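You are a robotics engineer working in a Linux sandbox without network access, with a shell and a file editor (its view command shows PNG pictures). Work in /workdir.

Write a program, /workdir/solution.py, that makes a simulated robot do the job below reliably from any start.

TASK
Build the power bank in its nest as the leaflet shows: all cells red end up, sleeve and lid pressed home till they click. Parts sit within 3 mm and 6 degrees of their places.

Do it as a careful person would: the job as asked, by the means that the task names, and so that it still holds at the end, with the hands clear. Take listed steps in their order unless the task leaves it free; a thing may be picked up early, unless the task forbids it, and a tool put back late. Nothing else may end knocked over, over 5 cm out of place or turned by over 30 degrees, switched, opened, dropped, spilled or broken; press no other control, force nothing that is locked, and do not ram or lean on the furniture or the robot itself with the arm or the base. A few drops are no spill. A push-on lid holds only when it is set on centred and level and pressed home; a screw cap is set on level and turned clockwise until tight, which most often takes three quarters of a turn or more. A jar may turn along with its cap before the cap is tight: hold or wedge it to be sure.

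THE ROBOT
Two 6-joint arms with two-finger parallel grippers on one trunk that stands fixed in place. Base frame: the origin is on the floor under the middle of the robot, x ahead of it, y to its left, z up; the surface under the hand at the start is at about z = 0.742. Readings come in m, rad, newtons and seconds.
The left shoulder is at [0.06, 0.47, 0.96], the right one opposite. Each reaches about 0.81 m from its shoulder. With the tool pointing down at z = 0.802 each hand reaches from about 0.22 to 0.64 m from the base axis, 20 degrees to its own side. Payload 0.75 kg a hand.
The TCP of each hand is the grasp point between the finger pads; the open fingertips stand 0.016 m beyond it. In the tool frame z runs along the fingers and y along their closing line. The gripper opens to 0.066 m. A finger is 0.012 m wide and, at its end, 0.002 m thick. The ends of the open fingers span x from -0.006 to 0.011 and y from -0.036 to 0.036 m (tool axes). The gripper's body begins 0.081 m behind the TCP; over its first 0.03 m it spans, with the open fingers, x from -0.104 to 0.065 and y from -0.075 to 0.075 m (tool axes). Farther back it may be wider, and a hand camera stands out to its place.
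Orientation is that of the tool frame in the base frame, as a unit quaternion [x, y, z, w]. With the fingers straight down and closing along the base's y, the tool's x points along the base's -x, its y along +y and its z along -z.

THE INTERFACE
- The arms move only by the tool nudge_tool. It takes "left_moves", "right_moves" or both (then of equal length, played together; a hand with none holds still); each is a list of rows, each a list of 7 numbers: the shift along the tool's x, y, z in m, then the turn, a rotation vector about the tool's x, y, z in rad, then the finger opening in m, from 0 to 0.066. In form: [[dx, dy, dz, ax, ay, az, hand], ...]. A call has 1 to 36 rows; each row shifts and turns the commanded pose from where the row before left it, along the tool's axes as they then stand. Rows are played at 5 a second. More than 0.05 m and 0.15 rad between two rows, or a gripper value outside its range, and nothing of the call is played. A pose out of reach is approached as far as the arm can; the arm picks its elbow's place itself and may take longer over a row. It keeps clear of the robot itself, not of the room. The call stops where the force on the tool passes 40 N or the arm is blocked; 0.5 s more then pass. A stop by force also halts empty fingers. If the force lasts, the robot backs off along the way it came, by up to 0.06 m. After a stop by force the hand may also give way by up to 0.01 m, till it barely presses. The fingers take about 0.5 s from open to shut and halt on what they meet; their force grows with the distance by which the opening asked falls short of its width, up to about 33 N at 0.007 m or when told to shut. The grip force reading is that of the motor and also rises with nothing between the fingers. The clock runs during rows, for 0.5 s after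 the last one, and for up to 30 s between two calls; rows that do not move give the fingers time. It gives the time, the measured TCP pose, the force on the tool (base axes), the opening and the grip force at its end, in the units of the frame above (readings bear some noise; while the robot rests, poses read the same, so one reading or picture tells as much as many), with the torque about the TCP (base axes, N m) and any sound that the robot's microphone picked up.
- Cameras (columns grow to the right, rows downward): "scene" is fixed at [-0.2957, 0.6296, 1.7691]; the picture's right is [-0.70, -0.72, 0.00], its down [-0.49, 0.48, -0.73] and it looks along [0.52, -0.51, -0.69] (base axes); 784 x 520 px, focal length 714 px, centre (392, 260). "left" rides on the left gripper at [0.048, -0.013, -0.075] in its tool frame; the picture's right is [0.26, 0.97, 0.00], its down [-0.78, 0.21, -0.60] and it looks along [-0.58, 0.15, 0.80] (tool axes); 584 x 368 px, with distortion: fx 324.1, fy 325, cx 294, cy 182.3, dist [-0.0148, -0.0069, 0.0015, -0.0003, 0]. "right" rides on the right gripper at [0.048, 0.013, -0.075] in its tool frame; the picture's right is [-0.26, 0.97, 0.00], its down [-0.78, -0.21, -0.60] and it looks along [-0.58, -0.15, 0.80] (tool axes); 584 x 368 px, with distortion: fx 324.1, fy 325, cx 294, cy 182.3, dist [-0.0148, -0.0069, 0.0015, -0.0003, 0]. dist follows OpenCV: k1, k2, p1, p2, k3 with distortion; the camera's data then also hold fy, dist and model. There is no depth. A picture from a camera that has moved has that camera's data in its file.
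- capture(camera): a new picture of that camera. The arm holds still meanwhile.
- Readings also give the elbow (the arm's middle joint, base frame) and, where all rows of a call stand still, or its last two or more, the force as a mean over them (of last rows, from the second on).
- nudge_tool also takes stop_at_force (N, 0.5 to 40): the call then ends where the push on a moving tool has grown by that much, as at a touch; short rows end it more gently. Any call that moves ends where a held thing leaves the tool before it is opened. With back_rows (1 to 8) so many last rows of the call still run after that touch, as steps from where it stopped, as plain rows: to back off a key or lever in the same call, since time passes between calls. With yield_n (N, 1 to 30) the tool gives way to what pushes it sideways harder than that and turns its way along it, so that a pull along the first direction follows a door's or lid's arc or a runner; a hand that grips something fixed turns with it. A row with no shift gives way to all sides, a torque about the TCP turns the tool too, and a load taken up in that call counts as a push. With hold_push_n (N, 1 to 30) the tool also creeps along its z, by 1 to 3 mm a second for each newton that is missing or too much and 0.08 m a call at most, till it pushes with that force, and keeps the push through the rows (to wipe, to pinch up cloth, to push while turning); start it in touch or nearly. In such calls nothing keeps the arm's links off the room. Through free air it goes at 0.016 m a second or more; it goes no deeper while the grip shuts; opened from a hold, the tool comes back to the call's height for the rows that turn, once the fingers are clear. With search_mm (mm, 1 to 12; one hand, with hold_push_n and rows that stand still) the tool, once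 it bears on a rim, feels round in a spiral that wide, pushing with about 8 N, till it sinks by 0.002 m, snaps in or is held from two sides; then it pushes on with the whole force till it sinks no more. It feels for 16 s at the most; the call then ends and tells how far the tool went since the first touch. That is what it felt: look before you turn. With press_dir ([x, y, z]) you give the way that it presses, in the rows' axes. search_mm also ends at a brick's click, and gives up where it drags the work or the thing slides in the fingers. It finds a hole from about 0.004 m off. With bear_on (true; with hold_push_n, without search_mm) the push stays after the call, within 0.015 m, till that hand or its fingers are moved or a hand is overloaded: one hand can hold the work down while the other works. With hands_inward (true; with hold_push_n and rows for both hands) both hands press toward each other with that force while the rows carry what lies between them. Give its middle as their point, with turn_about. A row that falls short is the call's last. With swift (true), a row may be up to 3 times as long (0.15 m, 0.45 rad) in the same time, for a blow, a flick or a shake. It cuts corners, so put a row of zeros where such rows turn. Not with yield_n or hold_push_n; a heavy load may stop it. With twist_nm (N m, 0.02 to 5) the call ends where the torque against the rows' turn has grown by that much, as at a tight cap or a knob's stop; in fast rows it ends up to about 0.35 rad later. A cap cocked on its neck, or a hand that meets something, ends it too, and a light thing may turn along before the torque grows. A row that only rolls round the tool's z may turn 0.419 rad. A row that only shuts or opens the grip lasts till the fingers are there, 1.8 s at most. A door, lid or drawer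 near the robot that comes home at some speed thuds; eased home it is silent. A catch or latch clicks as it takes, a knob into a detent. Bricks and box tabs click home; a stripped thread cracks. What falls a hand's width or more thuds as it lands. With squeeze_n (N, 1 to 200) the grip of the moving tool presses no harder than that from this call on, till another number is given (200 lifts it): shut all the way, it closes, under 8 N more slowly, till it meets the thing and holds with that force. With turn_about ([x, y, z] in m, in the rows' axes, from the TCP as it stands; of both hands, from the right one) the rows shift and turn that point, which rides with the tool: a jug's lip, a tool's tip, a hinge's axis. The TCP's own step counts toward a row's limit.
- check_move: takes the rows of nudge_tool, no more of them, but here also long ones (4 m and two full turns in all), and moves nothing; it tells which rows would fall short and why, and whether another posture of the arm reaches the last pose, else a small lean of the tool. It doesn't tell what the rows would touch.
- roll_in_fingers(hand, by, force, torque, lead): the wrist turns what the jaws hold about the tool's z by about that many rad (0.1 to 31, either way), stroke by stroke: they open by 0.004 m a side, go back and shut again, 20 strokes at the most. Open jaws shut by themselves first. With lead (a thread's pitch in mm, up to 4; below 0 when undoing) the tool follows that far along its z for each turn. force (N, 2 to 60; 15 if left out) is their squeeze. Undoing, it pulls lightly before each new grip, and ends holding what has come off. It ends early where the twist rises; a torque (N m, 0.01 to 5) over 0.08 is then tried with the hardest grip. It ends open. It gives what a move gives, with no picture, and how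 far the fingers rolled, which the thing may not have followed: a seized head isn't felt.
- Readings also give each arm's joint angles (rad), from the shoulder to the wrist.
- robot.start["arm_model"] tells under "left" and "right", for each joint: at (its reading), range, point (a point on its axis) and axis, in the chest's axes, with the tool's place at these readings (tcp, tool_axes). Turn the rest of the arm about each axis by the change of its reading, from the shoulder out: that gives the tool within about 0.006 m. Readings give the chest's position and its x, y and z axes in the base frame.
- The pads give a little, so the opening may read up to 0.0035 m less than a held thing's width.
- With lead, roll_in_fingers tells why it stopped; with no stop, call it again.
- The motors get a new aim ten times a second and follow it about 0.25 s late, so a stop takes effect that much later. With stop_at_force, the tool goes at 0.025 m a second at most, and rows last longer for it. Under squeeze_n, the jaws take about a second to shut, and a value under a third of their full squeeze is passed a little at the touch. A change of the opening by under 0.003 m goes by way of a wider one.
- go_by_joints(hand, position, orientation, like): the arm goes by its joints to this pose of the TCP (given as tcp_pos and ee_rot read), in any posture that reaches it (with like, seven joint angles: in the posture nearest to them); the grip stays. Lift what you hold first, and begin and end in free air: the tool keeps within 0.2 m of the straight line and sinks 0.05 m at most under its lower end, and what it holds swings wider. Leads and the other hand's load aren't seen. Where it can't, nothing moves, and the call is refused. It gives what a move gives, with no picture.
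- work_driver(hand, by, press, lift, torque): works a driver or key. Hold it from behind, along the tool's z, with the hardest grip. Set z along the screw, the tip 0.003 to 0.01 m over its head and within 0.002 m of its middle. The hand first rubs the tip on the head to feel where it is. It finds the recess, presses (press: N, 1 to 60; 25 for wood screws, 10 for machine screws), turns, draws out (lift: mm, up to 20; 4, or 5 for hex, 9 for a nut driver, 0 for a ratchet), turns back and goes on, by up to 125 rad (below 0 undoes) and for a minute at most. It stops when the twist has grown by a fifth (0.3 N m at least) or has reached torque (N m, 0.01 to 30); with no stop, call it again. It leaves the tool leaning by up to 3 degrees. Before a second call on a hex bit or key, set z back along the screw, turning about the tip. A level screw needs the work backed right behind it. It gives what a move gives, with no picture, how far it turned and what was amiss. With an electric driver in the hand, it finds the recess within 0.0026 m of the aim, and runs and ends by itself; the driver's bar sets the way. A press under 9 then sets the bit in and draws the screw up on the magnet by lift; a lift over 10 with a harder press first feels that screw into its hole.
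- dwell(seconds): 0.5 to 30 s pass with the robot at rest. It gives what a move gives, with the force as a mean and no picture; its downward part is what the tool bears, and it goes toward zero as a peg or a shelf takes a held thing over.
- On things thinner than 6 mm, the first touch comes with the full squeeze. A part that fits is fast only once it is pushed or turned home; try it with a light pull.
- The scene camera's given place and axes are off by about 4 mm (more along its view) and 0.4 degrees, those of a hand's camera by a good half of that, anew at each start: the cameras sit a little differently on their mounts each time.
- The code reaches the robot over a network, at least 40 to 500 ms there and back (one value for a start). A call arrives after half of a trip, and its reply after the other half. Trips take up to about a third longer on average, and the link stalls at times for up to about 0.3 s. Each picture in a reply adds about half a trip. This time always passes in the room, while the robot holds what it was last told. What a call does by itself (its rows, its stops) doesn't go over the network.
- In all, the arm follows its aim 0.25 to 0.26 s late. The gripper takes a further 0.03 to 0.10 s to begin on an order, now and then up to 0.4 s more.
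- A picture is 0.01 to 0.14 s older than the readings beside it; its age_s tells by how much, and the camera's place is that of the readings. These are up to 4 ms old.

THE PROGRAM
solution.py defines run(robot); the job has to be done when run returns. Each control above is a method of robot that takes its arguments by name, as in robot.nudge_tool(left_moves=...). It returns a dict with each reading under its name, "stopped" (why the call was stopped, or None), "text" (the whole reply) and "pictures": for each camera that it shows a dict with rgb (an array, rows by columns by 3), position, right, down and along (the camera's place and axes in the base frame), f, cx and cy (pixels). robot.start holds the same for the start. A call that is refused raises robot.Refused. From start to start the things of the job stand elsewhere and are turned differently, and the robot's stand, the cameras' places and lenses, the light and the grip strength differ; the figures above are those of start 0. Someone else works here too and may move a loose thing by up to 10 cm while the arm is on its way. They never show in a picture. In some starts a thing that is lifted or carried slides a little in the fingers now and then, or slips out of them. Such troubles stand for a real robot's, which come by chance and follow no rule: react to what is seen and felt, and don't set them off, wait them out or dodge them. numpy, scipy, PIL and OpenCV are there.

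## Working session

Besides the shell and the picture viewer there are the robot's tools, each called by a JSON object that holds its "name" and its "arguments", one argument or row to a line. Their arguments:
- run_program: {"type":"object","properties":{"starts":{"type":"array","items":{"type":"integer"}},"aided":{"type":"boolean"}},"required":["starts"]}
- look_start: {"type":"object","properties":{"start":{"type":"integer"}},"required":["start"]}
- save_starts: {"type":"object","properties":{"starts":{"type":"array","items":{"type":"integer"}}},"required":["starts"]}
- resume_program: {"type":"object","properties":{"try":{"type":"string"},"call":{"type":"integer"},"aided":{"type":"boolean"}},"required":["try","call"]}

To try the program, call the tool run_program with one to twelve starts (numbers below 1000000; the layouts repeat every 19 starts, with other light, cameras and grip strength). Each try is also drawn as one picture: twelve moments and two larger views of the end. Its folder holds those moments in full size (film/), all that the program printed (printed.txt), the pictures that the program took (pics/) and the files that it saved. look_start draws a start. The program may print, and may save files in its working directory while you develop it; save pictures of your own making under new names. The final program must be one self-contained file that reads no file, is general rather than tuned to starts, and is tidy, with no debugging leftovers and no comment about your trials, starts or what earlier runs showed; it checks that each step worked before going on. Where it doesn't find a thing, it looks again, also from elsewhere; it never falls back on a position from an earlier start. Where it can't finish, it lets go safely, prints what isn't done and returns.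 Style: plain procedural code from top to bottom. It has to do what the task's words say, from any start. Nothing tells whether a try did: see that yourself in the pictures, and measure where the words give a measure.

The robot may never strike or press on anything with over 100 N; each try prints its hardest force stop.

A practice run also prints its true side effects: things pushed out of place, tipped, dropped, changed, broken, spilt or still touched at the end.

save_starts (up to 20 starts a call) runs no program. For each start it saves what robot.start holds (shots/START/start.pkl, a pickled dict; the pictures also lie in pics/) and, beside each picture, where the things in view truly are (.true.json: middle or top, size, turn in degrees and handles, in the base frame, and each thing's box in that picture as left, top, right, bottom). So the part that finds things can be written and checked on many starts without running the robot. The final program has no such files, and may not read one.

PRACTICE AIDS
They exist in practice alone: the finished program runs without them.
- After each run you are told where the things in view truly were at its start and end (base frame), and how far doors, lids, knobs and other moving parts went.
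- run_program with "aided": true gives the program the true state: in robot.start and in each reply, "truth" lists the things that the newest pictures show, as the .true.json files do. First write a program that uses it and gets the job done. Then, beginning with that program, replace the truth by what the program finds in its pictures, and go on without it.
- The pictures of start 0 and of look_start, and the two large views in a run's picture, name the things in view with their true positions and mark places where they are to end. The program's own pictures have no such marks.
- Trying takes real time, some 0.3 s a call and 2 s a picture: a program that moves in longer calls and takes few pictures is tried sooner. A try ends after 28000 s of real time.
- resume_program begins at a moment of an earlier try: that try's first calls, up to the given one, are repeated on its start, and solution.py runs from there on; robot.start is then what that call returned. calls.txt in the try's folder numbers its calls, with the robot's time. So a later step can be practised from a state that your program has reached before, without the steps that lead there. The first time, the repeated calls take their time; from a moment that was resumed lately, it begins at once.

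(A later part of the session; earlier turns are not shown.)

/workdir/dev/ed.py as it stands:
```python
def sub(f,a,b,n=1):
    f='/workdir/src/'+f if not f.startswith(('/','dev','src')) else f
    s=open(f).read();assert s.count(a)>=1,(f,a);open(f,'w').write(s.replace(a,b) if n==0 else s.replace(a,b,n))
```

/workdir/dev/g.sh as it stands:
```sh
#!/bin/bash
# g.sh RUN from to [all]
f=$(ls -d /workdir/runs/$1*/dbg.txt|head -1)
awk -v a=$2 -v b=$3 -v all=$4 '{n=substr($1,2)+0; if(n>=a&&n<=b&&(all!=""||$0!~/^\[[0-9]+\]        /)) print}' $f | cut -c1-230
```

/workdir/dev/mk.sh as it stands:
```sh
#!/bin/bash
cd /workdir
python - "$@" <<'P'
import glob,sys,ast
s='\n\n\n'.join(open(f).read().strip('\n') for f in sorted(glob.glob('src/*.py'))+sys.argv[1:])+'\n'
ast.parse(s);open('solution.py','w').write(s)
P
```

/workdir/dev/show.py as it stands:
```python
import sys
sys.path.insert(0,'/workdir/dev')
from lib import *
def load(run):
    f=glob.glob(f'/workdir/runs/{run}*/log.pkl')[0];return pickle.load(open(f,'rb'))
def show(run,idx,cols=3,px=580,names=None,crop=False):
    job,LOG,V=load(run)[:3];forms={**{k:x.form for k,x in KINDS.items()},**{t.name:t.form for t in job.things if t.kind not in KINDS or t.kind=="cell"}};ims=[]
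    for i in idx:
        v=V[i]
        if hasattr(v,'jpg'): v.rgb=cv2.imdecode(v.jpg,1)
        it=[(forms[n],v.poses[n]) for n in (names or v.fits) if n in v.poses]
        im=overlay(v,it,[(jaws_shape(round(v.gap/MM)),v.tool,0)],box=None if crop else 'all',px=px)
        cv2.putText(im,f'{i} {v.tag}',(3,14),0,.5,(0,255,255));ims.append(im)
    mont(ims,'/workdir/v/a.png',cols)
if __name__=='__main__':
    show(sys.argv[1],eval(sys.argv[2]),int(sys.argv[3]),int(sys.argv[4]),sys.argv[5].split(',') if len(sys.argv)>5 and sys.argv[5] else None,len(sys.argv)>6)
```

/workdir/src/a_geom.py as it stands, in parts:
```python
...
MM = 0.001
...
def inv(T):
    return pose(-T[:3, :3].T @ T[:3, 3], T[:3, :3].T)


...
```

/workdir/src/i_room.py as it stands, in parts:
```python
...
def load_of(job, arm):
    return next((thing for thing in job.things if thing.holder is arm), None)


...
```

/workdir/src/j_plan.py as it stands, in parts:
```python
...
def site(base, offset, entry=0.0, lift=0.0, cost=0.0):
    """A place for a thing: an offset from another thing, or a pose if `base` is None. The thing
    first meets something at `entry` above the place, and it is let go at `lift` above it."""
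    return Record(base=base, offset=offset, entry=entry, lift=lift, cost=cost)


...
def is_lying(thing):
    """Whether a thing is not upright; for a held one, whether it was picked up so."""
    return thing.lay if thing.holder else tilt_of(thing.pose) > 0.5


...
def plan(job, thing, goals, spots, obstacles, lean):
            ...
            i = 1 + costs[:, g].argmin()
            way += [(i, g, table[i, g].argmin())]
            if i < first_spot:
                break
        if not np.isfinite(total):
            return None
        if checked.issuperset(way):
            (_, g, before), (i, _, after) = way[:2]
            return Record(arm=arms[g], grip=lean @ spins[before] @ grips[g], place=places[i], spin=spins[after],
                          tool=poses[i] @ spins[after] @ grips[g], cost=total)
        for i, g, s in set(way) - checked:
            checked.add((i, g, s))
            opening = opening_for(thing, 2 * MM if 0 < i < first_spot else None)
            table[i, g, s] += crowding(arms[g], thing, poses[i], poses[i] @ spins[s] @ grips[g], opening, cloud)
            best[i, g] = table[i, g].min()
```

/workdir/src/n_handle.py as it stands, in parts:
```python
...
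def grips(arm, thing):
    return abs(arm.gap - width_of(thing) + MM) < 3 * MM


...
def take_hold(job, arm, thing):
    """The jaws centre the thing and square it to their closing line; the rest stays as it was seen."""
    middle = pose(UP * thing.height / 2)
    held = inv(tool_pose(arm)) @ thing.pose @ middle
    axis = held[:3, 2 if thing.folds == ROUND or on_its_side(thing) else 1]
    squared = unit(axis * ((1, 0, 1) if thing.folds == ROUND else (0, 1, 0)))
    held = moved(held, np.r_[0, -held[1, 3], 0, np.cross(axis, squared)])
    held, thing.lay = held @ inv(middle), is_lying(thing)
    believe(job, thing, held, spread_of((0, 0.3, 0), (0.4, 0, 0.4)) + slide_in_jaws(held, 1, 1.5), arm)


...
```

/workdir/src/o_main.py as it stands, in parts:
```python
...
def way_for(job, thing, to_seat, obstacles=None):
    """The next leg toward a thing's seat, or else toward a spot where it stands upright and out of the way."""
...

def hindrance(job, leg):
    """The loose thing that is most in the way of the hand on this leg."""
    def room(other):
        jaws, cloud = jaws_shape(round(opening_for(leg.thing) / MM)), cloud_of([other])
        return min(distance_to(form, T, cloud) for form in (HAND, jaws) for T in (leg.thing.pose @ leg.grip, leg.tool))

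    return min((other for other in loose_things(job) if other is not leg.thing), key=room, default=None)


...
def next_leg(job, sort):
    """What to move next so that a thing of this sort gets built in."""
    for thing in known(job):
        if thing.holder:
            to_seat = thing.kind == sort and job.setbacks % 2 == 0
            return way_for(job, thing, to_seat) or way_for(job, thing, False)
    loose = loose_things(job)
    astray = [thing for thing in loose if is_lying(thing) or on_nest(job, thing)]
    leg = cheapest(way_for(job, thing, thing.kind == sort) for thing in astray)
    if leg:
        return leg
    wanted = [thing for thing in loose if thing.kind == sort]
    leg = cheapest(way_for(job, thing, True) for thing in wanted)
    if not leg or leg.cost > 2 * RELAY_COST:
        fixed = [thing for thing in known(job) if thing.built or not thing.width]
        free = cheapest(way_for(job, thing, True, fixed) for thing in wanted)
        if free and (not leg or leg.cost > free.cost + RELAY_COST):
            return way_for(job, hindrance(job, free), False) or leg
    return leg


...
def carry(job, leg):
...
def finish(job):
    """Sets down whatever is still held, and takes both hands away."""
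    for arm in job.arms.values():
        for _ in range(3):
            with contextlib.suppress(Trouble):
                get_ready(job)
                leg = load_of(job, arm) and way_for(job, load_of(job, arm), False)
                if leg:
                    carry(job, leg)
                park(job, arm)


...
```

```bash
cd /workdir && n=$(grep -n "== square" runs/069_start130/dbg.txt | cut -d: -f1); tail -n +$n runs/069_start130/dbg.txt | cut -c1-200 | head -150
```

```text
[636] == square
[639]   face 462.3 0.6 841.8 red right
[640]   look113r: nest? 0.95/0.1/0.0 red 0.91/0.9/1.2
[644]   look114l: nest 0.84/0.6/0.0 stand 1.00/0.4/0.4 lid 1.00/0.6/0.6
[647]   look115l: nest 0.93/0.3/0.0 stand 1.00/0.3/0.2 lid 1.00/0.6/0.1
[647]        0.8 -2.0 -23.4 p -0.6 s 8.0 F 0.9 -3.9 -4.1
[648]        0.9 -0.5 -14.7 p -1.3 s 7.3 F -1.2 -3.6 -7.5
[649]        1.3 -1.6 -4.3 p -4.2 s 0.0 F -1.0 -6.8 -9.5
[650]        0.3 -0.8 -2.7 p -5.8 s 2.5 F -1.0 -7.6 -13.5
[656]   look116l: nest 0.84/0.6/0.0 red 0.89/0.9/0.8 button 0.75/1.0/1.8
[656]   sits True -0.2 -0.4 -1.6 -2.0 -0.4 0.0
[656]   OFF button red -1.0 0.4 82.6 yaw -1.5 0.88/0.9
[656]   OFF button button -12.5 0.4 86.1 yaw -1.5 0.72/1.0
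[658]   face 462.0 -0.6 841.6 red left
[659]   look117l: nest 0.84/0.3/0.0 red 0.85/0.9/0.3
[659]   twist -1.2
[659]   way sleeve  seat  right cost 4.2 final True tilt 24 camup True tip 0.0 0.0 57.0 lift 2 to 462.9 -1.0 755.9 t 0.3
[659] == sleeve at 329.1 -326.8 780.6 yaw 11 tilt 0 right final True t 945
[663]   look118r: sleeve 0.88/1.0/0.3
[666]   look119r: sleeve 0.76/0.9/0.1
[666]        1.1 0.2 -37.0 p 1.0 s 7.0 F -3.4 0.7 -4.9
[667]        0.1 0.5 -30.4 p 1.4 s 8.0 F -1.0 0.5 -3.3
[668]        0.1 -0.2 -22.0 p 1.0 s 8.0 F 1.7 -5.0 1.7
[669]        -0.0 -0.3 -14.7 p 1.7 s 7.3 F 0.5 -2.8 1.8
[670]        -0.2 -0.5 -6.8 p 1.2 s 3.4 F 0.6 -5.6 3.8
[671]        -0.3 -0.2 -2.9 p 0.7 s 2.5 F -2.3 -6.4 3.7
[675]   look120r: 
[675]     load 0.77/0.8 True
[675]   held 0.2 -0.2 -0.0 0.2 -0.3 0.1 gap 0.0529
[675]   way sleeve held seat  right cost 3.5 final True tilt 24 camup True tip 0.5 0.0 56.9 lift 2 to 462.9 -1.0 755.9 t 0.3
[678]   look121r: nest 0.79/0.5/0.0
[678]     load 0.84/0.8 True
[681]   look122r: nest 0.77/0.4/0.0
[681]     load 0.87/0.8 True
[681]        1.4 2.2 -98.2 p -3.2 s 0.0 F 0.3 -7.6 -5.3
[682]        0.9 1.5 -94.8 p -6.6 s 0.0 F 2.7 -9.7 -12.4
[683]        0.8 0.8 -94.6 p -6.8 s 2.5 F 2.2 -7.1 -17.6
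[684]        0.8 0.6 -92.1 p -6.6 s 1.6 F 2.7 -9.0 -13.6
[686]     load 0.85/0.8 True
[686]   look123r: sleeve 0.85/0.8/0.0 nest 0.80/0.4/0.0
[686]        -0.1 0.4 -91.0 p -6.1 s 3.0 F 2.6 -10.2 -9.2
[687]        0.5 0.1 -87.5 p -6.5 s 2.5 F 2.2 -13.8 -3.2
[688]        -1.2 -1.3 -88.0 p -3.7 s 0.0 F 2.1 -11.0 -0.3
[689]        -1.0 -1.1 -87.8 p -3.9 s 0.0 F 1.9 -16.5 9.2
[690]        1.4 1.9 -80.1 p -11.3 s 8.0  1.7 -25.7 3.5
[691]        -0.6 0.6 -77.9 p -5.7 s 8.0  2.6 -13.3 -2.3
[692]        -1.0 -0.1 -72.8 p -2.9 s 6.9  3.1 -9.2 -1.2
[693]        -0.0 0.4 -65.2 p -3.5 s 7.5  3.3 -8.0 -5.3
[694]        -0.0 -0.3 -58.1 p -3.1 s 7.1  2.8 -11.6 3.0
[695]        0.1 -0.2 -51.7 p -2.4 s 6.4  2.7 -9.9 2.0
[696]        0.2 -0.5 -45.3 p -2.3 s 6.3  2.0 -11.0 4.3
[697]        0.8 -0.3 -39.5 p -1.8 s 5.8  -1.8 -10.1 4.0
[698]        0.8 0.2 -34.1 p -1.4 s 5.4  -2.5 -6.8 -0.8
[699]        0.7 -0.3 -28.5 p -1.5 s 5.5  -3.8 -8.6 2.7
[700]        0.3 -0.5 -23.0 p -1.5 s 5.5  -4.0 -10.0 5.1
[701]        -0.6 0.4 -17.0 p -1.9 s 5.9  -2.2 -11.2 6.0
[702]        -0.6 0.8 -11.2 p -1.8 s 4.6  2.2 -10.1 4.6
[703]        -1.1 0.2 -6.2 p -2.2 s 2.5  3.1 -12.3 7.3
[704]        -1.0 -1.0 -5.8 p -0.2 s 2.5  4.2 -10.6 9.5
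[705]        -1.2 -1.4 -5.7 p 2.2 s 1.8  5.4 -10.8 17.0
[706]        -1.5 -1.5 -5.4 p 3.6 s 0.4  6.3 -7.6 14.8
[707]        -1.4 -1.8 -5.4 p 4.0 s 0.0  6.0 -7.3 15.5
[708]        -1.4 -1.6 -5.3 p 3.9 s 0.1  5.9 -6.8 14.1
[709]   at 1.5 1.8 5.3 0.2 0.2 -0.1 lift 0.002 p 4.0
[710]       push 1 1.5 2.1 5.3 0.3 0.3 -0.3 p 0.3 F -5.2 -3.4 6.9 lead 0.3 -3.9 -3.5 -2.7 -0.2 -2.0 dq -0.3 0.7 -0.9 1.6 0.0 2.0
[711]       push 1.5 1.6 2.1 5.3 0.3 0.3 -0.3 p 1.8 F -5.3 -5.3 7.4 lead 0.6 -2.1 -2.8 -3.8 0.1 -1.5 dq -0.6 0.8 -1.0 2.2 -0.1 1.5
[712]       push 2 1.7 2.1 5.3 0.2 0.3 -0.3 p 2.9 F -11.6 -9.2 7.7 lead 0.4 -1.0 -1.2 -3.2 -0.5 -2.8 dq -0.4 1.3 -2.1 1.1 0.6 2.8
[713]       push 3.5 1.7 2.0 5.2 0.3 0.4 -0.4 p 6.2 F 1.8 0.6 11.9 lead 0.6 3.9 -0.7 -5.3 1.1 -4.4 dq -0.6 0.9 -0.9 1.6 -0.4 4.4
[714]       push 5 1.7 2.2 5.3 0.3 0.5 -0.5 p 9.1 F -9.7 -8.8 10.4 lead 0.9 7.1 2.0 -8.0 0.8 -5.7 dq -0.9 1.4 -2.0 2.7 0.4 5.7
[715]       push 6 1.7 2.4 5.1 0.2 0.7 -0.5 p 11.4 F -9.0 -8.8 12.0 lead 1.0 5.5 12.7 -8.3 -6.9 -8.8 dq -1.0 6.3 -11.5 2.0 8.4 8.8
[716]       push 7 1.6 2.7 4.9 0.4 0.7 -0.5 p 16.2 F 0.4 -0.8 15.0 lead 2.1 14.0 10.2 -14.2 -3.1 -4.0 dq -2.1 5.4 -8.0 6.8 4.9 4.0
[717]       push 8 1.7 2.7 5.1 0.3 0.6 -0.5 p 17.8 F -2.1 -1.9 16.0 lead 1.3 16.0 11.7 -13.1 -2.6 -5.8 dq -1.3 5.2 -8.4 4.6 4.7 5.8
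[718]       push 9 1.9 2.7 5.0 0.4 0.6 -0.6 p 19.7 F 4.4 4.0 18.8 lead 1.3 19.3 10.9 -14.2 0.4 -6.3 dq -1.3 4.5 -6.5 4.6 2.1 6.3
[719]       push 10 2.0 2.8 4.9 0.4 0.5 -0.6 p 21.2 F -7.4 -7.0 17.7 lead 0.7 21.9 10.6 -14.1 3.0 -6.6 dq -0.7 3.8 -5.1 3.5 -0.1 6.6
[720]       push 11 1.9 2.8 4.9 0.4 0.5 -0.6 p 22.9 F 1.6 0.9 19.2 lead 0.6 24.5 10.8 -15.1 4.1 -6.6 dq -0.6 3.4 -4.1 3.5 -0.8 6.6
[721]       push 12.5 2.0 3.0 5.0 0.4 0.6 -0.6 p 25.7 F -7.2 -4.9 19.9 lead 1.3 26.4 15.8 -18.4 1.7 -6.0 dq -1.3 5.1 -7.5 5.2 2.1 6.0
[722]       push 14 2.0 3.0 5.0 0.4 0.6 -0.6 p 29.8 F -8.6 -6.6 22.1 lead 1.4 32.2 17.5 -20.3 2.1 -5.9 dq -1.4 5.1 -7.5 5.4 2.2 5.9
[723]       push 15.5 2.1 3.0 5.0 0.3 0.6 -0.6 p 32.9 F -9.8 -8.6 21.8 lead 0.9 35.0 22.2 -19.6 0.2 -7.8 dq -0.9 6.4 -10.6 3.1 4.6 7.8
[724]       push 17 2.1 2.9 5.0 0.3 0.6 -0.6 p 36.7 F -11.5 -10.4 23.8 lead 1.0 40.2 24.2 -21.0 -0.1 -7.8 dq -1.0 6.6 -11.0 3.0 5.3 7.8
[724] !! Setback: the sleeve does not go down.
[728]   way sleeve held aside  right cost 2.1 final False tilt 24 camup True tip 0.2 0.0 57.2 lift 0 to 340.0 -380.0 742.0 t 0.3
[728] == sleeve at 462.8 -0.9 894.3 yaw -90 tilt 1 right final False t 1027
[731]   look124r: 
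[731]     load 0.83/0.8 True
[734]   look125r: 
[734]     load 0.83/0.8 True
[734]        0.7 0.8 -18.4 p 1.1 s 6.9 F -2.4 2.8 -4.8
[735]        0.8 -0.0 -10.1 p -0.1 s 5.1 F 3.4 -1.2 -4.7
[736]        0.3 -0.5 -5.0 p -0.1 s 2.5 F -4.3 -2.6 -3.6
[737]        -0.2 -0.4 -2.1 p -0.5 s 2.5 F -3.7 -3.8 -3.2
[738]        -1.5 -0.6 -0.1 p -0.0 s 1.6 F -1.9 -3.3 -0.1
[739]   at 1.5 0.5 -0.5 0.2 -0.2 -0.2 lift 0.0 p 0.9
[746]   look126r: sleeve 0.90/0.9/0.8
[748]   face 450.6 -0.4 846.5 button right
[749]   look127r: nest? 0.96/0.1/0.0 button 0.81/1.0/0.1
[749]   way sleeve  seat  right cost 4.2 final True tilt 28 camup True tip 0.0 0.0 57.3 lift 2 to 463.1 -0.9 756.0 t 0.4
[749] == sleeve at 341.1 -379.5 781.0 yaw 90 tilt 0 right final True t 1057
[752]   look128r: sleeve 0.93/1.0/0.3
[755]   look129r: sleeve 0.86/0.9/0.1
[755]        0.3 -0.6 -36.7 p 0.4 s 7.6 F 0.1 -0.9 -1.2
[756]        0.3 -0.1 -28.5 p -0.1 s 8.0 F -4.3 -3.3 -1.1
[757]        -0.5 -0.9 -20.7 p 0.2 s 8.0 F -5.5 -4.7 2.6
[758]        0.4 -0.5 -12.6 p 0.2 s 6.3 F -6.1 -3.9 1.3
[759]        0.1 -0.7 -6.3 p 0.3 s 3.1 F -7.2 -3.6 1.3
[760]        0.0 0.0 -3.3 p 0.5 s 2.5 F -7.6 -2.9 1.5
[764]   look130r: 
[764]     load 0.84/0.8 True
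[764]   held -0.5 -0.2 -0.3 -0.1 0.3 0.3 gap 0.0529
[764]   way sleeve held seat  right cost 3.4 final True tilt 28 camup True tip -0.9 0.1 57.3 lift 2 to 463.1 -0.9 755.9 t 0.3
[767]   look131r: nest 0.79/0.5/0.0
[767]     load 0.85/0.8 True
[770]   look132r: nest 0.78/0.4/0.0
[770]     load 0.87/0.8 True
[770]        0.2 1.4 -99.1 p -2.7 s 4.0 F 0.5 -7.9 -2.6
[771]        0.8 0.5 -94.6 p -3.1 s 2.5 F 0.8 -7.7 -3.8
[772]        0.4 0.3 -92.6 p -2.6 s 2.1 F 1.2 -7.0 -3.7
[774]     load 0.82/0.8 True
[774]   look133r: sleeve 0.82/0.8/0.0 nest 0.76/0.4/0.0
[774]        -0.5 -0.4 -90.4 p -2.7 s 2.7 F 0.7 -9.1 -0.3
[775]        0.9 -0.0 -87.4 p -2.9 s 2.5 F 0.4 -8.4 -2.2
[776]        0.5 -0.2 -85.2 p -2.6 s 2.5 F -2.2 -8.3 -1.4
[777]        0.7 -0.4 -82.7 p -2.6 s 6.6  -3.2 -5.9 -6.2
[778]        -0.2 -1.1 -76.7 p -2.0 s 6.0  -3.9 -9.4 2.2
[779]        0.4 0.0 -70.6 p -2.1 s 6.1  -4.1 -7.1 -2.5
[780]        0.0 0.2 -64.4 p -2.1 s 6.1  -3.7 -7.5 -1.8
[781]        0.6 0.1 -57.9 p -2.4 s 6.4  -3.7 -8.1 -1.7
[782]        0.5 0.6 -51.4 p -2.5 s 6.5  -3.7 -5.8 -6.3
[783]        0.5 0.4 -44.2 p -3.1 s 7.1  -3.8 -5.9 -8.1
[784]        -0.1 0.2 -37.5 p -2.7 s 6.7  -3.8 -5.4 -7.7
[785]        0.1 0.5 -31.2 p -2.3 s 6.3  -3.5 -4.4 -8.2
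[786]        -0.4 -0.2 -25.5 p -1.6 s 5.6  -2.9 -5.1 -4.9
[787]        0.1 0.2 -19.5 p -2.0 s 6.0  -2.7 -5.4 -5.7
[788]        -0.4 0.2 -13.2 p -2.3 s 5.6  -2.6 -6.9 -3.5
[789]        -0.6 -0.3 -7.6 p -2.3 s 2.8  1.8 -8.0 -1.9
[790]        0.4 -0.5 -5.5 p -1.6 s 2.5  0.9 -6.2 -3.2
[791]        1.3 -0.7 -2.9 p -1.6 s 1.4  -2.9 -5.1 -6.0
[792]   at -1.4 0.4 1.4 -0.5 0.0 0.5 lift 0.002 p -1.7
[793]    heard snap
[793]       push 1 -1.6 0.5 0.6 -0.4 0.3 0.3 p -0.5 F -6.4 -5.9 4.5 lead 1.0 -5.0 -4.6 -5.6 0.4 -0.5 dq -1.0 1.8 0.2 4.4 -0.6 0.5
[799]   look134r: nest 1.00/0.2/0.0 sleeve 0.93/0.4/12.2
[799]   OFF sleeve red -0.4 -0.3 75.2 yaw -1.6 0.89/0.8
[799]   OFF sleeve button -12.0 -0.4 79.0 yaw -1.9 0.86/1.0
[799]   way lid  seat  right cost 9.9 final True tilt 12 camup True tip 0.0 0.0 6.5 lift 2 to 461.9 -0.4 831.4 t 0.3
[799] == lid at 348.4 -13.0 748.5 yaw 88 tilt 0 right final True t 1118
[802]   look135r: nest 0.91/0.4/0.0 stand? 1.00/0.0/0.0 lid 0.88/0.8/0.6
[805]   look136r: nest 0.83/0.2/0.0 lid 0.86/0.9/0.1
[805]        -0.1 2.1 -18.1 p -0.7 s 8.0 F -2.0 -11.8 4.4
[806]        0.2 2.0 -7.5 p -3.2 s 3.8 F 3.6 -14.4 -0.8
[807]        0.3 -1.1 -4.6 p -2.5 s 2.5 F 3.0 -7.2 -11.7
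[808]        -0.1 -2.2 -2.6 p -2.0 s 0.0 F -3.2 -10.9 -1.8
```

```bash
cd /workdir && n=$(grep -n "== square" runs/069_start125/dbg.txt | cut -d: -f1); tail -n +$((n-12)) runs/069_start125/dbg.txt | grep -v '^\[[0-9]*\]        ' | cut -c1-200 | head -60
```

```text
[564]     load 0.74/0.7 True
[564]   look98r: button 0.74/0.7/0.1 nest 0.88/0.2/0.0 red 0.76/0.6/0.2
[567]   at -0.3 0.8 1.5 -0.1 0.2 -0.4 lift 0.0012 p -1.0
[573]   look99r: nest 0.82/0.4/0.1 red 0.90/0.8/0.6 button 0.74/1.0/2.0
[573]   sits True -1.4 -0.5 -1.2 -0.1 6.6 -0.0
[573]   OFF button blue -5.3 -5.9 76.8 yaw 0.0 0.68/0.4
[573]   OFF button red -1.7 -1.8 83.3 yaw 1.6 0.92/0.8
[573]   OFF button button -13.4 -2.2 86.6 yaw 0.4 0.68/1.0
[573] == square
[575]   face 451.1 -1.1 842.1 red right
[576]   look100r: nest 0.91/0.2/0.0 red 0.93/0.9/1.1
[579]   look101r: nest 0.93/0.6/0.0
[582]   look102r: nest 0.95/0.4/0.0
[591]   look103r: nest 0.97/0.5/0.0 red 0.83/0.9/0.4 button 0.81/1.0/1.3
[591]   sits True -0.2 0.1 1.4 1.6 0.6 0.0
[591]   OFF button red -1.8 -1.4 83.2 yaw 1.6 0.83/0.9
[591]   OFF button button -13.5 -1.8 87.3 yaw 1.6 0.81/1.0
[594]   face 451.2 -0.8 842.3 red left
[595]   look104l: nest? 0.95/0.1/0.1 red 0.87/0.9/1.0
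[599]   look105r: nest 0.86/0.7/0.0
[602]   look106r: nest 0.99/0.3/0.0
[612]   look107r: nest 0.94/0.6/0.0 red 0.91/0.9/0.8 button 0.83/1.0/1.3
[612]   sits True -0.2 0.6 -0.1 0.6 -1.8 -0.0
[612]   OFF button red -1.9 -0.3 83.2 yaw 0.0 0.91/0.9
[612]   OFF button button -13.9 0.2 86.8 yaw 0.0 0.81/1.0
[614]   face 451.1 0.2 842.2 red right
[615]   look108r: nest? 0.89/0.1/0.0 red 0.87/0.8/0.6
[615]   twist 0.0
[615]   way sleeve  seat  right cost 4.0 final True tilt 24 camup True tip 0.0 -0.0 57.0 lift 2 to 453.0 0.4 755.9 t 0.4
[615] == sleeve at 326.9 -449.8 781.2 yaw 17 tilt 0 right final True t 762
[618]   look109r: lid 0.99/0.2/0.1 sleeve 0.94/1.0/0.3
[621]   look110r: lid 0.99/0.2/0.2 sleeve 0.85/1.0/0.2
[630]   look111r: 
[630]     load 0.81/0.8 True
[630]   held -0.2 -0.2 -0.2 0.2 0.1 0.2 gap 0.053
[630]   way sleeve held seat  right cost 3.3 final True tilt 24 camup True tip -0.3 -0.1 56.9 lift 2 to 453.0 0.4 755.9 t 0.4
[633]   look112r: nest 0.80/0.4/0.0 cap? 0.28/0.3/0.0
[633]     load 0.83/0.8 True
[636]   look113r: nest 0.76/0.5/0.0 cap? 0.26/0.3/0.0
[636]     load 0.81/0.8 True
[640]     load 0.78/0.8 True
[640]   look114r: sleeve 0.78/0.8/0.0 nest 0.77/0.4/0.0 cap? 0.25/0.3/0.0
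[661]    heard snap
[661]   at -0.5 -0.5 0.4 -0.0 0.4 0.7 lift 0.002 p -0.2
[667]   look115r: nest 1.00/0.2/0.0 cap? 1.00/0.1/0.1 sleeve 0.83/0.5/14.8
[667]   OFF sleeve red -0.5 0.8 75.2 yaw -0.2 0.88/0.9
[667]   OFF sleeve button -11.4 1.0 79.3 yaw -0.8 0.81/1.0
[667]   way lid  seat  right cost 4.3 final True tilt 24 camup True tip 0.0 0.0 7.5 lift 2 to 452.7 -0.7 831.8 t 0.3
[667] == lid at 319.3 -335.2 748.2 yaw -85 tilt 0 right final True t 815
[670]   look116r: lid 0.90/1.0/0.8
[673]   look117r: lid 0.88/1.0/0.2
[683]   look118r: 
[683]     load 0.77/0.8 True
[683]   held 1.1 0.2 -1.0 -0.5 0.7 0.0 gap 0.0534
[683]   way lid held seat  right cost 3.5 final True tilt 24 camup True tip 0.5 -0.1 6.1 lift 2 to 452.7 -0.8 831.8 t 0.3
[686]   look119r: nest? 1.00/0.1/0.0
[686]     load 0.70/0.8 True
[689]   look120r: nest? 1.00/0.1/0.0
[689]     load 0.81/0.8 True
[692]     load 0.83/0.8 True
```

```bash
cd /workdir && python - <<'E'
import sys; sys.path.insert(0,'dev')
from ed import sub
sub('j_plan.py','''            return Record(arm=arms[g], grip=lean @ spins[before] @ grips[g], place=places[i], spin=spins[after],
                          tool=poses[i] @ spins[after] @ grips[g], cost=total)''','''            return Record(arm=arms[g], grip=lean @ spins[before] @ grips[g], place=places[i], cost=total,
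                          spin=spins[after] @ inv(spins[before]), tool=poses[i] @ spins[after] @ grips[g])''')
sub('n_handle.py','''    held, thing.lay = held @ inv(middle), is_lying(thing)
''','''    held, thing.lay, thing.origin = held @ inv(middle), is_lying(thing), thing.pose
''')
sub('o_main.py','''def hindrance(job, leg):''','''def way_down(job, thing):
    """A leg that rids the hand of its load; if no better place is found, it goes back where it came from."""
    return way_for(job, thing, False) or Record(arm=thing.holder, thing=thing, spin=np.eye(4),
                                                place=site(None, thing.origin, 2 * MM, 2 * MM))


def hindrance(job, leg):''')
sub('o_main.py','''            return way_for(job, thing, to_seat) or way_for(job, thing, False)
''','''            return to_seat and way_for(job, thing, True) or way_down(job, thing)
''')
sub('o_main.py','''                leg = load_of(job, arm) and way_for(job, load_of(job, arm), False)
                if leg:
                    carry(job, leg)
''','''                if load_of(job, arm):
                    carry(job, way_down(job, load_of(job, arm)))
''')
E
grep -n "leg\.\(to_seat\|tool\|grip\|cost\)" src/*.py; python dev/ck.py 069_start129 77; cat dev/ck.py
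```

```text
src/n_handle.py:288:    grasp(job, leg.arm, sleeve, leg.grip)
src/o_main.py:123:                leg.cost += RELAY_COST * (min(rank, 0.5) if is_lying(thing) else rank)
src/o_main.py:138:        return min(distance_to(form, T, cloud) for form in (HAND, jaws) for T in (leg.thing.pose @ leg.grip, leg.tool))
src/o_main.py:144:    return min(filter(None, legs), key=lambda leg: leg.cost, default=None)
src/o_main.py:160:    if not leg or leg.cost > 2 * RELAY_COST:
src/o_main.py:163:        if free and (not leg or leg.cost > free.cost + RELAY_COST):
src/o_main.py:205:        pick_up(job, arm, thing, leg.grip)
src/o_main.py:206:        leg = way_for(job, thing, leg.to_seat) or leg
src/o_main.py:259:            reach_round(job, leg.arm, board, leg.grip)
/workdir/runs/069_start129/ck_0077.pkl 77
import sys,glob,base64,zlib,os
f=sorted(glob.glob(f'/workdir/runs/{sys.argv[1]}*/ck_*{sys.argv[2]}*.pkl'))[-1];n=int(os.path.basename(f)[3:7])
open('/workdir/dev/state.py','w').write(f'STATE={base64.b85encode(zlib.compress(open(f,"rb").read()))!r}\nSTATE_N={n}\n');print(f,n)
```

```bash
cd /workdir && echo "ORDER=ORDER[:1]" >> dev/state.py && dev/mk.sh dev/h2.py dev/state.py
```

```text
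(no output)
```

{"name": "resume_program", "arguments": {
  "try": "runs/069_start129",
  "call": 77
}}

```text
start 129: the program ran to its end; ended at 452 s after 246 calls; force stops 0; side effects: none; picture: runs/070_start129/film.png
truly, at the start (base frame, m): bottom cap middle [0.389, 0.363, 0.749], turned -12.0 degrees; green contact board middle [0.515, -0.22, 0.756], turned -90.0 degrees; cell cage middle [0.365, 0.049, 0.782], turned 159.0 degrees; cell middle [0.381, 0.247, 0.774], turned 92.0 degrees; cell middle [0.359, 0.188, 0.774], turned 72.0 degrees; cell middle [0.506, 0.233, 0.779], turned -4.0 degrees; cell middle [0.545, 0.193, 0.774], turned -171.0 degrees; cell middle [0.342, 0.111, 0.774], turned -84.0 degrees; cell middle [0.499, -0.034, 0.781], turned -36.0 degrees; blue contact board middle [0.515, -0.32, 0.759], turned -90.0 degrees; red control board middle [0.515, -0.42, 0.76], turned -90.0 degrees; power button middle [0.39, -0.17, 0.748], turned -171.0 degrees; sleeve middle [0.357, -0.057, 0.781], turned -78.0 degrees; port lid middle [0.391, -0.242, 0.749], turned -57.0 degrees; cell stand middle [0.508, 0.214, 0.753], turned -84.0 degrees; leaflet middle [0.669, -0.035, 0.873], turned -89.0 degrees
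truly, at the end (base frame, m): bottom cap middle [0.5, -0.05, 0.755], turned 90.0 degrees; green contact board middle [0.515, -0.22, 0.756], turned -90.0 degrees; cell cage middle [0.365, 0.049, 0.782], turned 159.0 degrees; cell middle [0.381, 0.247, 0.774], turned 92.0 degrees; cell middle [0.359, 0.188, 0.774], turned 72.0 degrees; cell middle [0.506, 0.233, 0.779], turned -4.0 degrees; cell middle [0.545, 0.193, 0.774], turned -171.0 degrees; cell middle [0.385, -0.39, 0.774], turned 140.0 degrees; blue contact board middle [0.515, -0.32, 0.759], turned -90.0 degrees; red control board middle [0.515, -0.42, 0.76], turned -90.0 degrees; power button middle [0.39, -0.17, 0.748], turned -171.0 degrees; sleeve middle [0.357, -0.057, 0.781], turned -78.0 degrees; port lid middle [0.391, -0.242, 0.749], turned -57.0 degrees; board rest middle [0.515, -0.32, 0.748], turned -90.0 degrees; charger middle [0.343, -0.725, 0.753], turned -90.0 degrees; boxed phone middle [0.22, -0.725, 0.75], turned -88.0 degrees
Setback: the cap does not go into its place.
left ['a catch has not clicked']
cap cap~ cap cap | calls 323 views 33 cpu 20 MB 199
```

```bash
cd /workdir && dev/g.sh 070_start129 77 330 all | cut -c1-200 | awk 'NR<150'
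```

```text
[77]   way cap  seat  left cost 13.0 final True tilt 36 camup True tip -24.0 0.0 7.4 lift 0 to 505.0 -50.2 748.2 t 0.2
[77] == cap at 392.5 363.7 747.8 yaw 168 tilt 2 left final True t 138
[81]   look0l: stand 0.92/0.2/0.3 cap 0.78/1.0/1.8 cell 5 0.64/0.3/0.4
[84]   look1l: stand? 0.99/0.1/0.1 cap 0.77/0.8/0.1
[84]        0.4 -0.7 -20.3 p -0.4 s 8.0 F -4.8 -8.9 -6.1
[85]        1.0 -0.3 -12.8 p 0.1 s 6.4 F -4.7 -6.3 -10.1
[86]        -0.6 0.3 -6.5 p 0.2 s 3.2 F -3.5 -7.3 -7.5
[87]        -1.3 0.4 -3.4 p 0.4 s 0.0 F -3.2 -7.4 -4.6
[88]        -1.7 0.7 -2.9 p -0.1 s 0.0 F -3.7 -9.6 -0.1
[89]        -0.4 0.4 -1.1 p -1.9 s 1.6 F -2.8 -13.4 0.3
[90]        -0.3 0.4 -0.8 p -0.7 s 1.3 F -3.1 -12.0 2.0
[94]   look2l: 
[94]     load 0.68/0.6 True
[94]   held 1.4 0.1 -1.3 0.2 -0.8 0.3 gap 0.053
[94]   way cap held seat  None t 0.2
[97]   look3l: nest 0.99/0.3/0.1
[97]     load 0.69/0.6 True
[100]   look4l: nest 0.94/0.3/0.1
[100]     load 0.71/0.6 True
[100]        3.0 -2.6 -12.6 p -6.4 s 0.0 F 3.1 -10.0 -9.2
[101]        -0.1 0.2 -11.8 p -7.4 s 2.5 F 1.8 -13.3 -7.8
[103]     load 0.72/0.6 True
[103]   look5l: cap 0.72/0.6/0.0 nest 0.93/0.4/0.1
[103]        0.7 0.2 -9.2 p -7.2 s 2.9 F 2.9 -12.3 -7.9
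[104]        -0.2 0.1 -6.4 p -7.2 s 2.5 F 2.6 -14.7 -2.5
[105]        -0.3 0.1 -5.7 p -5.4 s 2.5 F 2.3 -12.2 -1.4
[106]        -0.6 -0.4 -3.0 p -5.6 s 2.5  1.5 -13.4 0.6
[107]        -0.6 -0.0 -2.9 p -3.3 s 2.5  -2.8 -10.2 1.0
[108]        -0.6 0.5 -3.0 p -0.7 s 2.5  -2.1 -6.3 2.2
[109]        -0.7 0.5 -3.1 p 1.7 s 2.3  -3.3 -3.8 4.1
[110]        -0.9 0.6 -3.1 p 3.8 s 0.2  -4.5 -1.7 5.2
[111]        -0.9 0.6 -3.1 p 4.0 s -0.0  -4.9 -4.7 11.9
[112]        -0.8 0.5 -3.1 p 3.9 s 0.1  -5.1 -5.2 11.5
[116]   look6l: nest 0.95/0.3/0.0
[116]     load 0.68/0.6 True
[116]        3.3 -0.8 -14.9 p -4.7 s 0.0 F 4.5 -5.5 -14.4
[117]        0.5 -1.1 -13.2 p -6.5 s 2.5 F 2.8 -6.9 -18.2
[119]     load 0.69/0.6 True
[119]   look7l: cap 0.69/0.6/0.0 nest 0.94/0.4/0.1
[119]        1.4 -0.9 -9.6 p -7.5 s 0.0 F -1.7 -5.4 -24.2
[120]        -0.5 -0.2 -9.7 p -7.6 s 3.1 F -2.7 -5.7 -25.0
[121]        -0.4 -0.3 -6.6 p -7.4 s 2.5 F -3.1 -8.5 -17.9
[122]        -0.2 -0.4 -4.3 p -7.2 s 2.5 F -4.1 -9.4 -14.6
[123]        0.3 0.4 -2.6 p -6.3 s 2.5  -2.5 -7.0 -16.4
[124]        0.0 0.6 -2.3 p -4.2 s 2.5  1.8 -3.7 -16.6
[125]        -0.1 0.7 -2.4 p -1.8 s 2.5  1.4 -1.1 -14.5
[126]        -0.4 1.0 -2.5 p 0.7 s 2.5  1.5 1.0 -11.1
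[127]        -0.5 1.1 -2.5 p 3.1 s 0.9  1.7 2.3 -6.3
[128]        -0.5 1.1 -2.5 p 3.9 s 0.1  1.6 0.4 -0.3
[129]        -0.4 1.2 -2.7 p 3.9 s 0.1  0.9 -1.5 0.9
[133]   look8l: nest 0.93/0.4/0.0
[133]     load 0.70/0.6 True
[133]        2.6 -2.4 -17.2 p -7.4 s 0.0 F -1.3 -4.8 -21.8
[134]        -2.8 0.7 -17.8 p -6.9 s 0.0 F -2.4 -6.6 -18.3
[135]        -1.7 1.1 -16.5 p -8.1 s 3.5 F -2.2 -17.0 -0.8
[136]        0.1 -0.5 -11.8 p -9.2 s 2.5 F -2.2 -16.9 -3.3
[137]        -0.0 -0.3 -11.7 p -6.8 s 2.5 F -2.4 -11.0 -7.2
[138]        -0.2 0.4 -11.0 p -5.1 s 2.0 F -1.9 -8.1 -7.9
[140]     load 0.70/0.6 True
[140]   look9l: cap 0.70/0.6/0.0 nest 0.93/0.4/0.0
[140]        1.2 0.3 -7.9 p -5.9 s 0.0 F -0.1 -7.2 -11.8
[141]        -0.1 0.5 -8.0 p -6.0 s 2.5 F 1.6 -7.9 -11.3
[142]        0.4 0.3 -6.5 p -5.0 s 2.5 F 1.7 -6.6 -10.6
[143]        0.5 0.3 -4.0 p -5.0 s 2.5 F 2.7 -5.6 -12.5
[144]        -0.2 0.3 -3.6 p -3.0 s 2.5 F 2.7 -1.8 -14.3
[145]        -0.3 0.3 -3.5 p -0.6 s 2.5 F 2.7 1.1 -11.7
[146]        -0.4 0.4 -3.6 p 1.9 s 2.5 F 2.2 2.4 -6.1
[147]        -0.5 0.4 -3.6 p 4.3 s 2.5 F 1.1 3.3 -0.9
[148]        -0.6 0.8 -3.7 p 6.6 s 0.0 F -0.1 4.4 2.4
[149]        -0.6 0.8 -3.8 p 6.6 s 0.0 F -0.0 1.6 7.9
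[153]   look10l: nest 0.95/0.3/0.0
[153]     load 0.70/0.6 True
[153]        -1.0 -2.0 -17.7 p -7.5 s 4.1 F 0.8 -3.8 -23.8
[154]        -1.8 -0.6 -13.8 p -7.4 s 0.0 F -2.8 -5.6 -20.6
[155]        -1.9 0.8 -14.3 p -7.0 s 0.0 F -2.3 -8.9 -13.4
[156]        -1.0 0.6 -13.0 p -8.3 s 2.5 F -3.3 -16.7 -2.4
[157]        -0.7 0.5 -11.9 p -6.9 s 2.5 F -3.2 -15.6 0.3
[158]        -0.5 0.5 -10.7 p -5.7 s 1.7 F -3.2 -14.0 0.7
[160]     load 0.72/0.6 True
[160]   look11l: cap 0.72/0.6/0.0 nest 0.94/0.4/0.0
[160]        1.3 -0.2 -8.4 p -6.1 s 2.5 F -2.3 -9.4 -9.1
[161]        0.9 -0.3 -4.9 p -7.0 s 0.0 F 2.0 -10.4 -10.0
[162]        0.4 0.1 -4.7 p -7.3 s 2.5 F 2.0 -10.6 -11.2
[163]        -0.3 0.1 -3.5 p -6.0 s 2.5  1.8 -9.3 -9.2
[164]        -0.6 0.3 -3.0 p -4.1 s 2.5  0.9 -7.5 -7.4
[165]        -1.0 0.6 -3.1 p -1.6 s 2.5  0.5 -4.8 -5.0
[166]        -1.6 1.0 -2.9 p 0.5 s 2.5  -0.4 -5.0 1.2
[167]        -1.6 1.0 -3.0 p 2.8 s 1.2  -2.5 -4.6 5.6
[168]        -1.8 0.9 -3.1 p 4.0 s 0.0  -3.1 -4.4 8.2
[169]        -1.9 0.8 -3.3 p 4.1 s -0.1  -3.5 -7.1 13.3
[173]   look12l: nest 0.96/0.4/0.0
[173]     load 0.68/0.6 True
[173]        1.6 -0.2 -17.1 p -7.4 s 3.8 F 3.0 -4.7 -24.9
[174]        -1.5 0.1 -13.5 p -7.1 s 2.5 F 2.4 -10.7 -10.6
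[175]        -1.5 -0.2 -11.2 p -6.8 s 2.2 F -2.9 -13.6 -3.1
[176]        -1.8 0.8 -10.4 p -5.4 s 0.0 F -3.0 -16.1 6.6
[178]     load 0.71/0.6 True
[178]   look13l: cap 0.71/0.6/0.0 nest 0.90/0.4/0.0
[178]        3.2 -0.6 -3.7 p -11.7 s 0.0 F -1.4 -25.7 5.0
[179]        1.3 -0.2 -5.7 p -9.8 s 0.0 F 2.2 -18.9 -2.5
[180]        0.5 1.0 -7.8 p -7.8 s 2.5 F 3.5 -16.6 -1.1
[181]        0.3 0.3 -5.7 p -7.3 s 2.5 F 3.7 -16.8 1.9
[182]        0.5 -0.5 -3.8 p -6.7 s 2.5 F 3.3 -14.5 -0.0
[183]        0.3 0.2 -3.2 p -4.9 s 2.5  3.7 -9.4 -5.1
[184]        -0.1 0.7 -2.8 p -2.9 s 2.5  3.8 -7.3 -3.0
[185]        -0.2 0.7 -2.7 p -0.6 s 2.5  3.7 -4.6 -1.1
[186]        -0.3 0.7 -2.6 p 1.8 s 2.2  3.7 -2.0 1.6
[187]        -0.2 1.4 -2.8 p 4.0 s 0.0  4.2 -0.3 4.2
[188]        -0.2 1.5 -2.8 p 3.7 s 0.3  3.5 -4.6 9.6
[189]        -0.1 1.4 -2.9 p 4.0 s 0.0  4.4 -4.3 8.5
[193]   look14l: nest 0.95/0.4/0.0
[193]     load 0.70/0.6 True
[193]        -1.0 -2.3 -17.2 p -8.0 s 0.0 F -4.6 -11.9 -12.1
[194]        -0.1 1.2 -17.6 p -7.6 s 4.1 F -3.9 -12.5 -9.4
[195]        1.2 0.8 -15.0 p -6.0 s 2.7 F 3.8 -11.5 -4.0
[197]     load 0.71/0.6 True
[197]   look15l: cap 0.71/0.6/0.0 nest 0.95/0.4/0.0
[197]        2.3 -0.4 -9.3 p -8.5 s 0.0 F 4.9 -12.5 -9.0
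[198]        -1.4 0.3 -10.6 p -7.4 s 3.5 F 3.7 -12.4 -7.6
[199]        -1.6 -0.1 -8.8 p -5.6 s 0.0 F -3.1 -13.0 0.2
[200]        -0.2 -0.3 -5.0 p -9.3 s 2.5 F -3.7 -22.5 7.3
[201]        -0.4 0.0 -5.1 p -6.8 s 2.5 F -4.0 -17.5 5.3
[202]        -0.5 0.4 -4.7 p -4.8 s 2.5 F -3.8 -13.8 3.9
[203]        -1.1 0.2 -4.1 p -3.0 s 0.0 F -4.5 -13.3 8.3
[204]        -0.8 0.4 -3.3 p -3.8 s 2.5  -5.0 -16.7 11.8
[205]        -0.9 0.4 -3.4 p -1.3 s 2.5  -5.8 -14.3 15.2
[206]        -0.8 0.6 -3.3 p 0.8 s 2.5  -6.5 -8.5 9.3
[207]        -0.8 0.6 -3.2 p 3.2 s 0.8  -6.5 -6.4 13.4
[208]        -0.8 0.8 -3.3 p 3.9 s 0.1  -6.9 -6.8 14.9
[209]        -0.8 0.9 -3.3 p 4.0 s 0.0  -6.8 -6.3 14.0
[211] !! Setback: the cap does not go into its place.
[211]   way cap held aside  None t 0.1
[211] == cap at 503.0 -52.2 784.0 yaw -90 tilt 0 left final False t 294
[214]   look16l: 
[214]     load 0.68/0.6 True
[217]   look17l: 
[217]     load 0.68/0.6 True
[217]        -0.1 0.5 -18.2 p -1.1 s 8.0 F -2.3 -6.7 -12.6
[218]        -0.2 0.2 -11.2 p -0.1 s 4.6 F 3.0 -5.8 -10.3
[219]        -0.1 0.1 -6.7 p 0.0 s 2.5 F 3.2 -6.2 -9.5
[220]        -0.3 0.0 -4.2 p 0.0 s 2.5 F 3.1 -6.4 -8.8
[221]   at 1.5 0.0 2.2 -0.1 -0.5 -0.4 lift 0.002 p 0.8
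[226]   LOSE cap at 392.4 363.2 747.7 yaw 168 tilt 1
[228]   face 390.0 360.0 747.0 None left
[229]   look18l: stand 1.00/0.3/0.2 cell 5 0.84/1.0/0.5
[229]   FOUND cap at 394.2 363.5 746.6 yaw -12 tilt 0
[231]   face 394.2 363.5 746.6 cap left
[232]   look19l: stand? 1.00/0.1/0.3 cap 0.63/1.0/0.3
[232]   way cap  seat  left cost 12.3 final True tilt 36 camup True tip 24.0 -0.0 7.4 lift 0 to 504.4 -49.7 748.3 t 0.2
```

```bash
cd /workdir && dev/g.sh 070_start129 232 330 all | cut -c1-200 | tail -62; python dev/show.py 070_start129 "[5,7,13]" 3 600
```

```text
[254]   look22l: 
[254]   SWUNG 1.2 0.8 -0.8 -1.0 -1.1 0.6
[254]     load 0.73/0.6 True
[254]   held 2.3 0.8 -1.6 -1.4 -1.0 0.4 gap 0.053
[254]   way cap held seat  left cost 21.4 final False tilt 37 camup True tip 25.0 -0.2 4.3 lift 0 to 410.0 330.0 742.0 t 0.2
[257]   look23l: 
[257]     load 0.74/0.6 True
[260]   look24l: 
[260]     load 0.75/0.6 True
[260]        -0.2 -1.0 -17.5 p -1.7 s 8.0 F -3.8 -0.1 -13.6
[261]        -1.1 0.7 -9.9 p -1.3 s 5.0 F -3.5 -1.1 -11.0
[262]        0.3 0.7 -5.1 p -1.1 s 2.6 F 2.7 -1.3 -10.2
[263]        0.5 0.6 -1.9 p -1.7 s 2.5 F 3.9 -2.3 -11.5
[264]        0.6 0.1 -0.8 p -0.3 s 2.3 F 4.5 2.7 -14.2
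[265]        0.3 -0.1 -0.8 p 1.9 s 2.3 F 1.7 8.2 -16.3
[266]        -0.0 -0.2 -0.8 p 4.0 s 2.3 F -0.8 13.5 -17.6
[267]        -0.4 -0.4 -0.7 p 6.1 s 1.9 F -3.4 18.7 -18.2
[268]        -0.5 -0.5 -0.7 p 7.9 s 0.1 F -6.1 22.7 -18.0
[269]   at 0.6 0.5 0.6 -0.8 0.6 1.0 lift 0.0 p 7.9
[276]   look25l: stand? 1.00/0.1/0.3 cap 0.81/0.9/0.9
[276]   way cap  seat  left cost 9.5 final True tilt 44 camup False tip 16.0 -0.0 5.9 lift 0 to 504.7 -49.9 748.3 t 0.2
[276] == cap at 409.6 330.2 747.9 yaw 92 tilt 1 left final True t 384
[279]   look26l: nest 0.82/1.0/0.2 stand 0.97/0.7/1.3 cage 0.91/0.3/1.7 lid 0.65/0.5/0.4 green? 0.59/1.0/0.5 blue 0.69/1.0/0.7 red 0.74/0.7/1.1 sleeve 0.80/0.8/0.3 cap 0.75/0.6/2.3 cell 1 0.74/0.2/4.3
[282]   look27l: nest 0.82/0.8/0.4 stand 0.94/0.5/0.3 cage 0.83/0.2/0.2 lid 0.73/0.2/0.4 green 0.74/1.0/1.2 blue? 0.49/1.0/0.5 red 0.68/0.6/1.3 sleeve 1.00/0.5/1.6 cap 0.74/0.9/0.6 cell 1 0.84/0.5/0.5
[282]        -1.4 -0.4 -23.0 p -0.5 s 8.0 F -1.9 -2.4 -4.7
[283]        -0.6 -0.4 -14.5 p -0.9 s 7.3 F -0.5 -1.8 -3.6
[284]        -0.1 -0.0 -8.2 p 0.1 s 4.1 F -0.1 1.9 -6.1
[285]        0.8 0.2 -3.6 p -0.3 s 2.5 F 0.6 1.0 -7.3
[286]        1.4 0.2 -1.1 p -0.3 s 0.0 F 0.9 1.9 -10.1
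[290]   look28l: 
[290]     load 0.70/1.0 True
[290]   held 0.3 0.5 -1.0 -0.3 0.4 -0.4 gap 0.053
[290]   way cap held seat  left cost 7.1 final True tilt 44 camup False tip 15.1 0.4 5.3 lift 0 to 505.1 -49.6 748.4 t 0.2
[293]   look29l: nest 0.93/0.3/0.0
[293]     load 0.69/1.0 True
[296]   look30l: nest 0.81/0.3/0.0
[296]     load 0.71/1.0 True
[296]        0.6 0.1 -19.8 p -5.6 s 5.1 F 2.3 -11.1 -3.3
[297]        0.8 -1.3 -12.5 p -7.6 s 0.0 F 2.7 -9.0 -12.3
[298]        -1.5 0.2 -12.7 p -7.4 s 0.0 F -2.8 -7.7 -16.3
[299]        -1.9 0.5 -12.8 p -7.3 s 0.0 F -3.8 -12.9 -5.6
[300]        -2.2 0.5 -12.1 p -8.0 s 0.0 F -4.1 -18.5 3.4
[302]     load 0.73/1.0 True
[302]   look31l: cap 0.73/1.0/0.2 nest 0.75/0.4/0.0
[302]        2.6 -1.2 -3.9 p -16.2 s 0.0 F -5.1 -33.4 7.1
[303]        1.6 -0.8 -6.5 p -13.7 s 0.0 F 2.7 -21.9 -7.7
[304]        1.0 -0.3 -7.9 p -12.3 s 2.5 F 3.4 -16.2 -14.5
[305]        -0.7 1.1 -10.7 p -7.1 s 3.6 F 3.7 -8.6 -13.9
[306]        -1.4 0.1 -9.0 p -5.1 s 2.8 F 2.0 -9.1 -5.5
[307]        -2.3 0.4 -8.6 p -2.9 s 0.0 F -2.7 -7.7 -1.7
[308]        -0.8 -1.0 -4.6 p -6.8 s 0.0 F -4.2 -14.7 0.1
[309]        -0.6 -1.2 -4.1 p -7.3 s 0.0 F -5.3 -14.3 -2.0
[310]        0.7 0.6 -3.8 p -7.6 s 0.0 F -4.6 -13.4 -5.5
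[311]        0.8 0.6 -3.7 p -7.7 s 0.0 F 2.8 -12.8 -7.0
[312]        0.2 -0.6 -3.8 p -7.6 s 2.5 F 2.4 -10.6 -11.1
[313]        -0.1 -0.4 -2.1 p -6.8 s 2.5  -2.1 -8.8 -11.8
[314]        -0.0 -0.4 0.2 p -6.6 s 1.3  -2.5 -9.0 -10.1
[315]   at 0.4 -0.2 -0.6 0.1 0.2 0.0 lift 0.0 p -5.7
[322]   look32l: nest 0.93/0.3/0.0 cap 0.69/0.7/1.4
[322]   sits True 0.1 -1.1 -0.8 -0.1 0.2 -0.1
[323] !! left ['a catch has not clicked']
[323] !! cap cap~ cap cap | calls 323 views 33 cpu 20 MB 199
```

View /workdir/v/a.png

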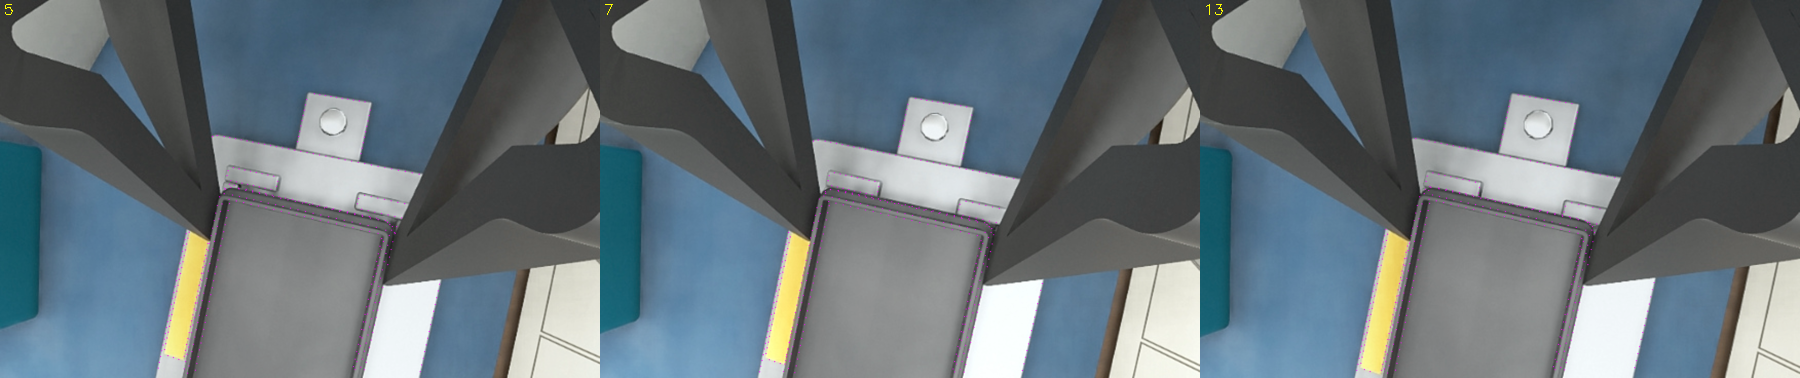

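```bash
cd /workdir && dev/mk.sh dev/h2.py
```

```text
(no output)
```

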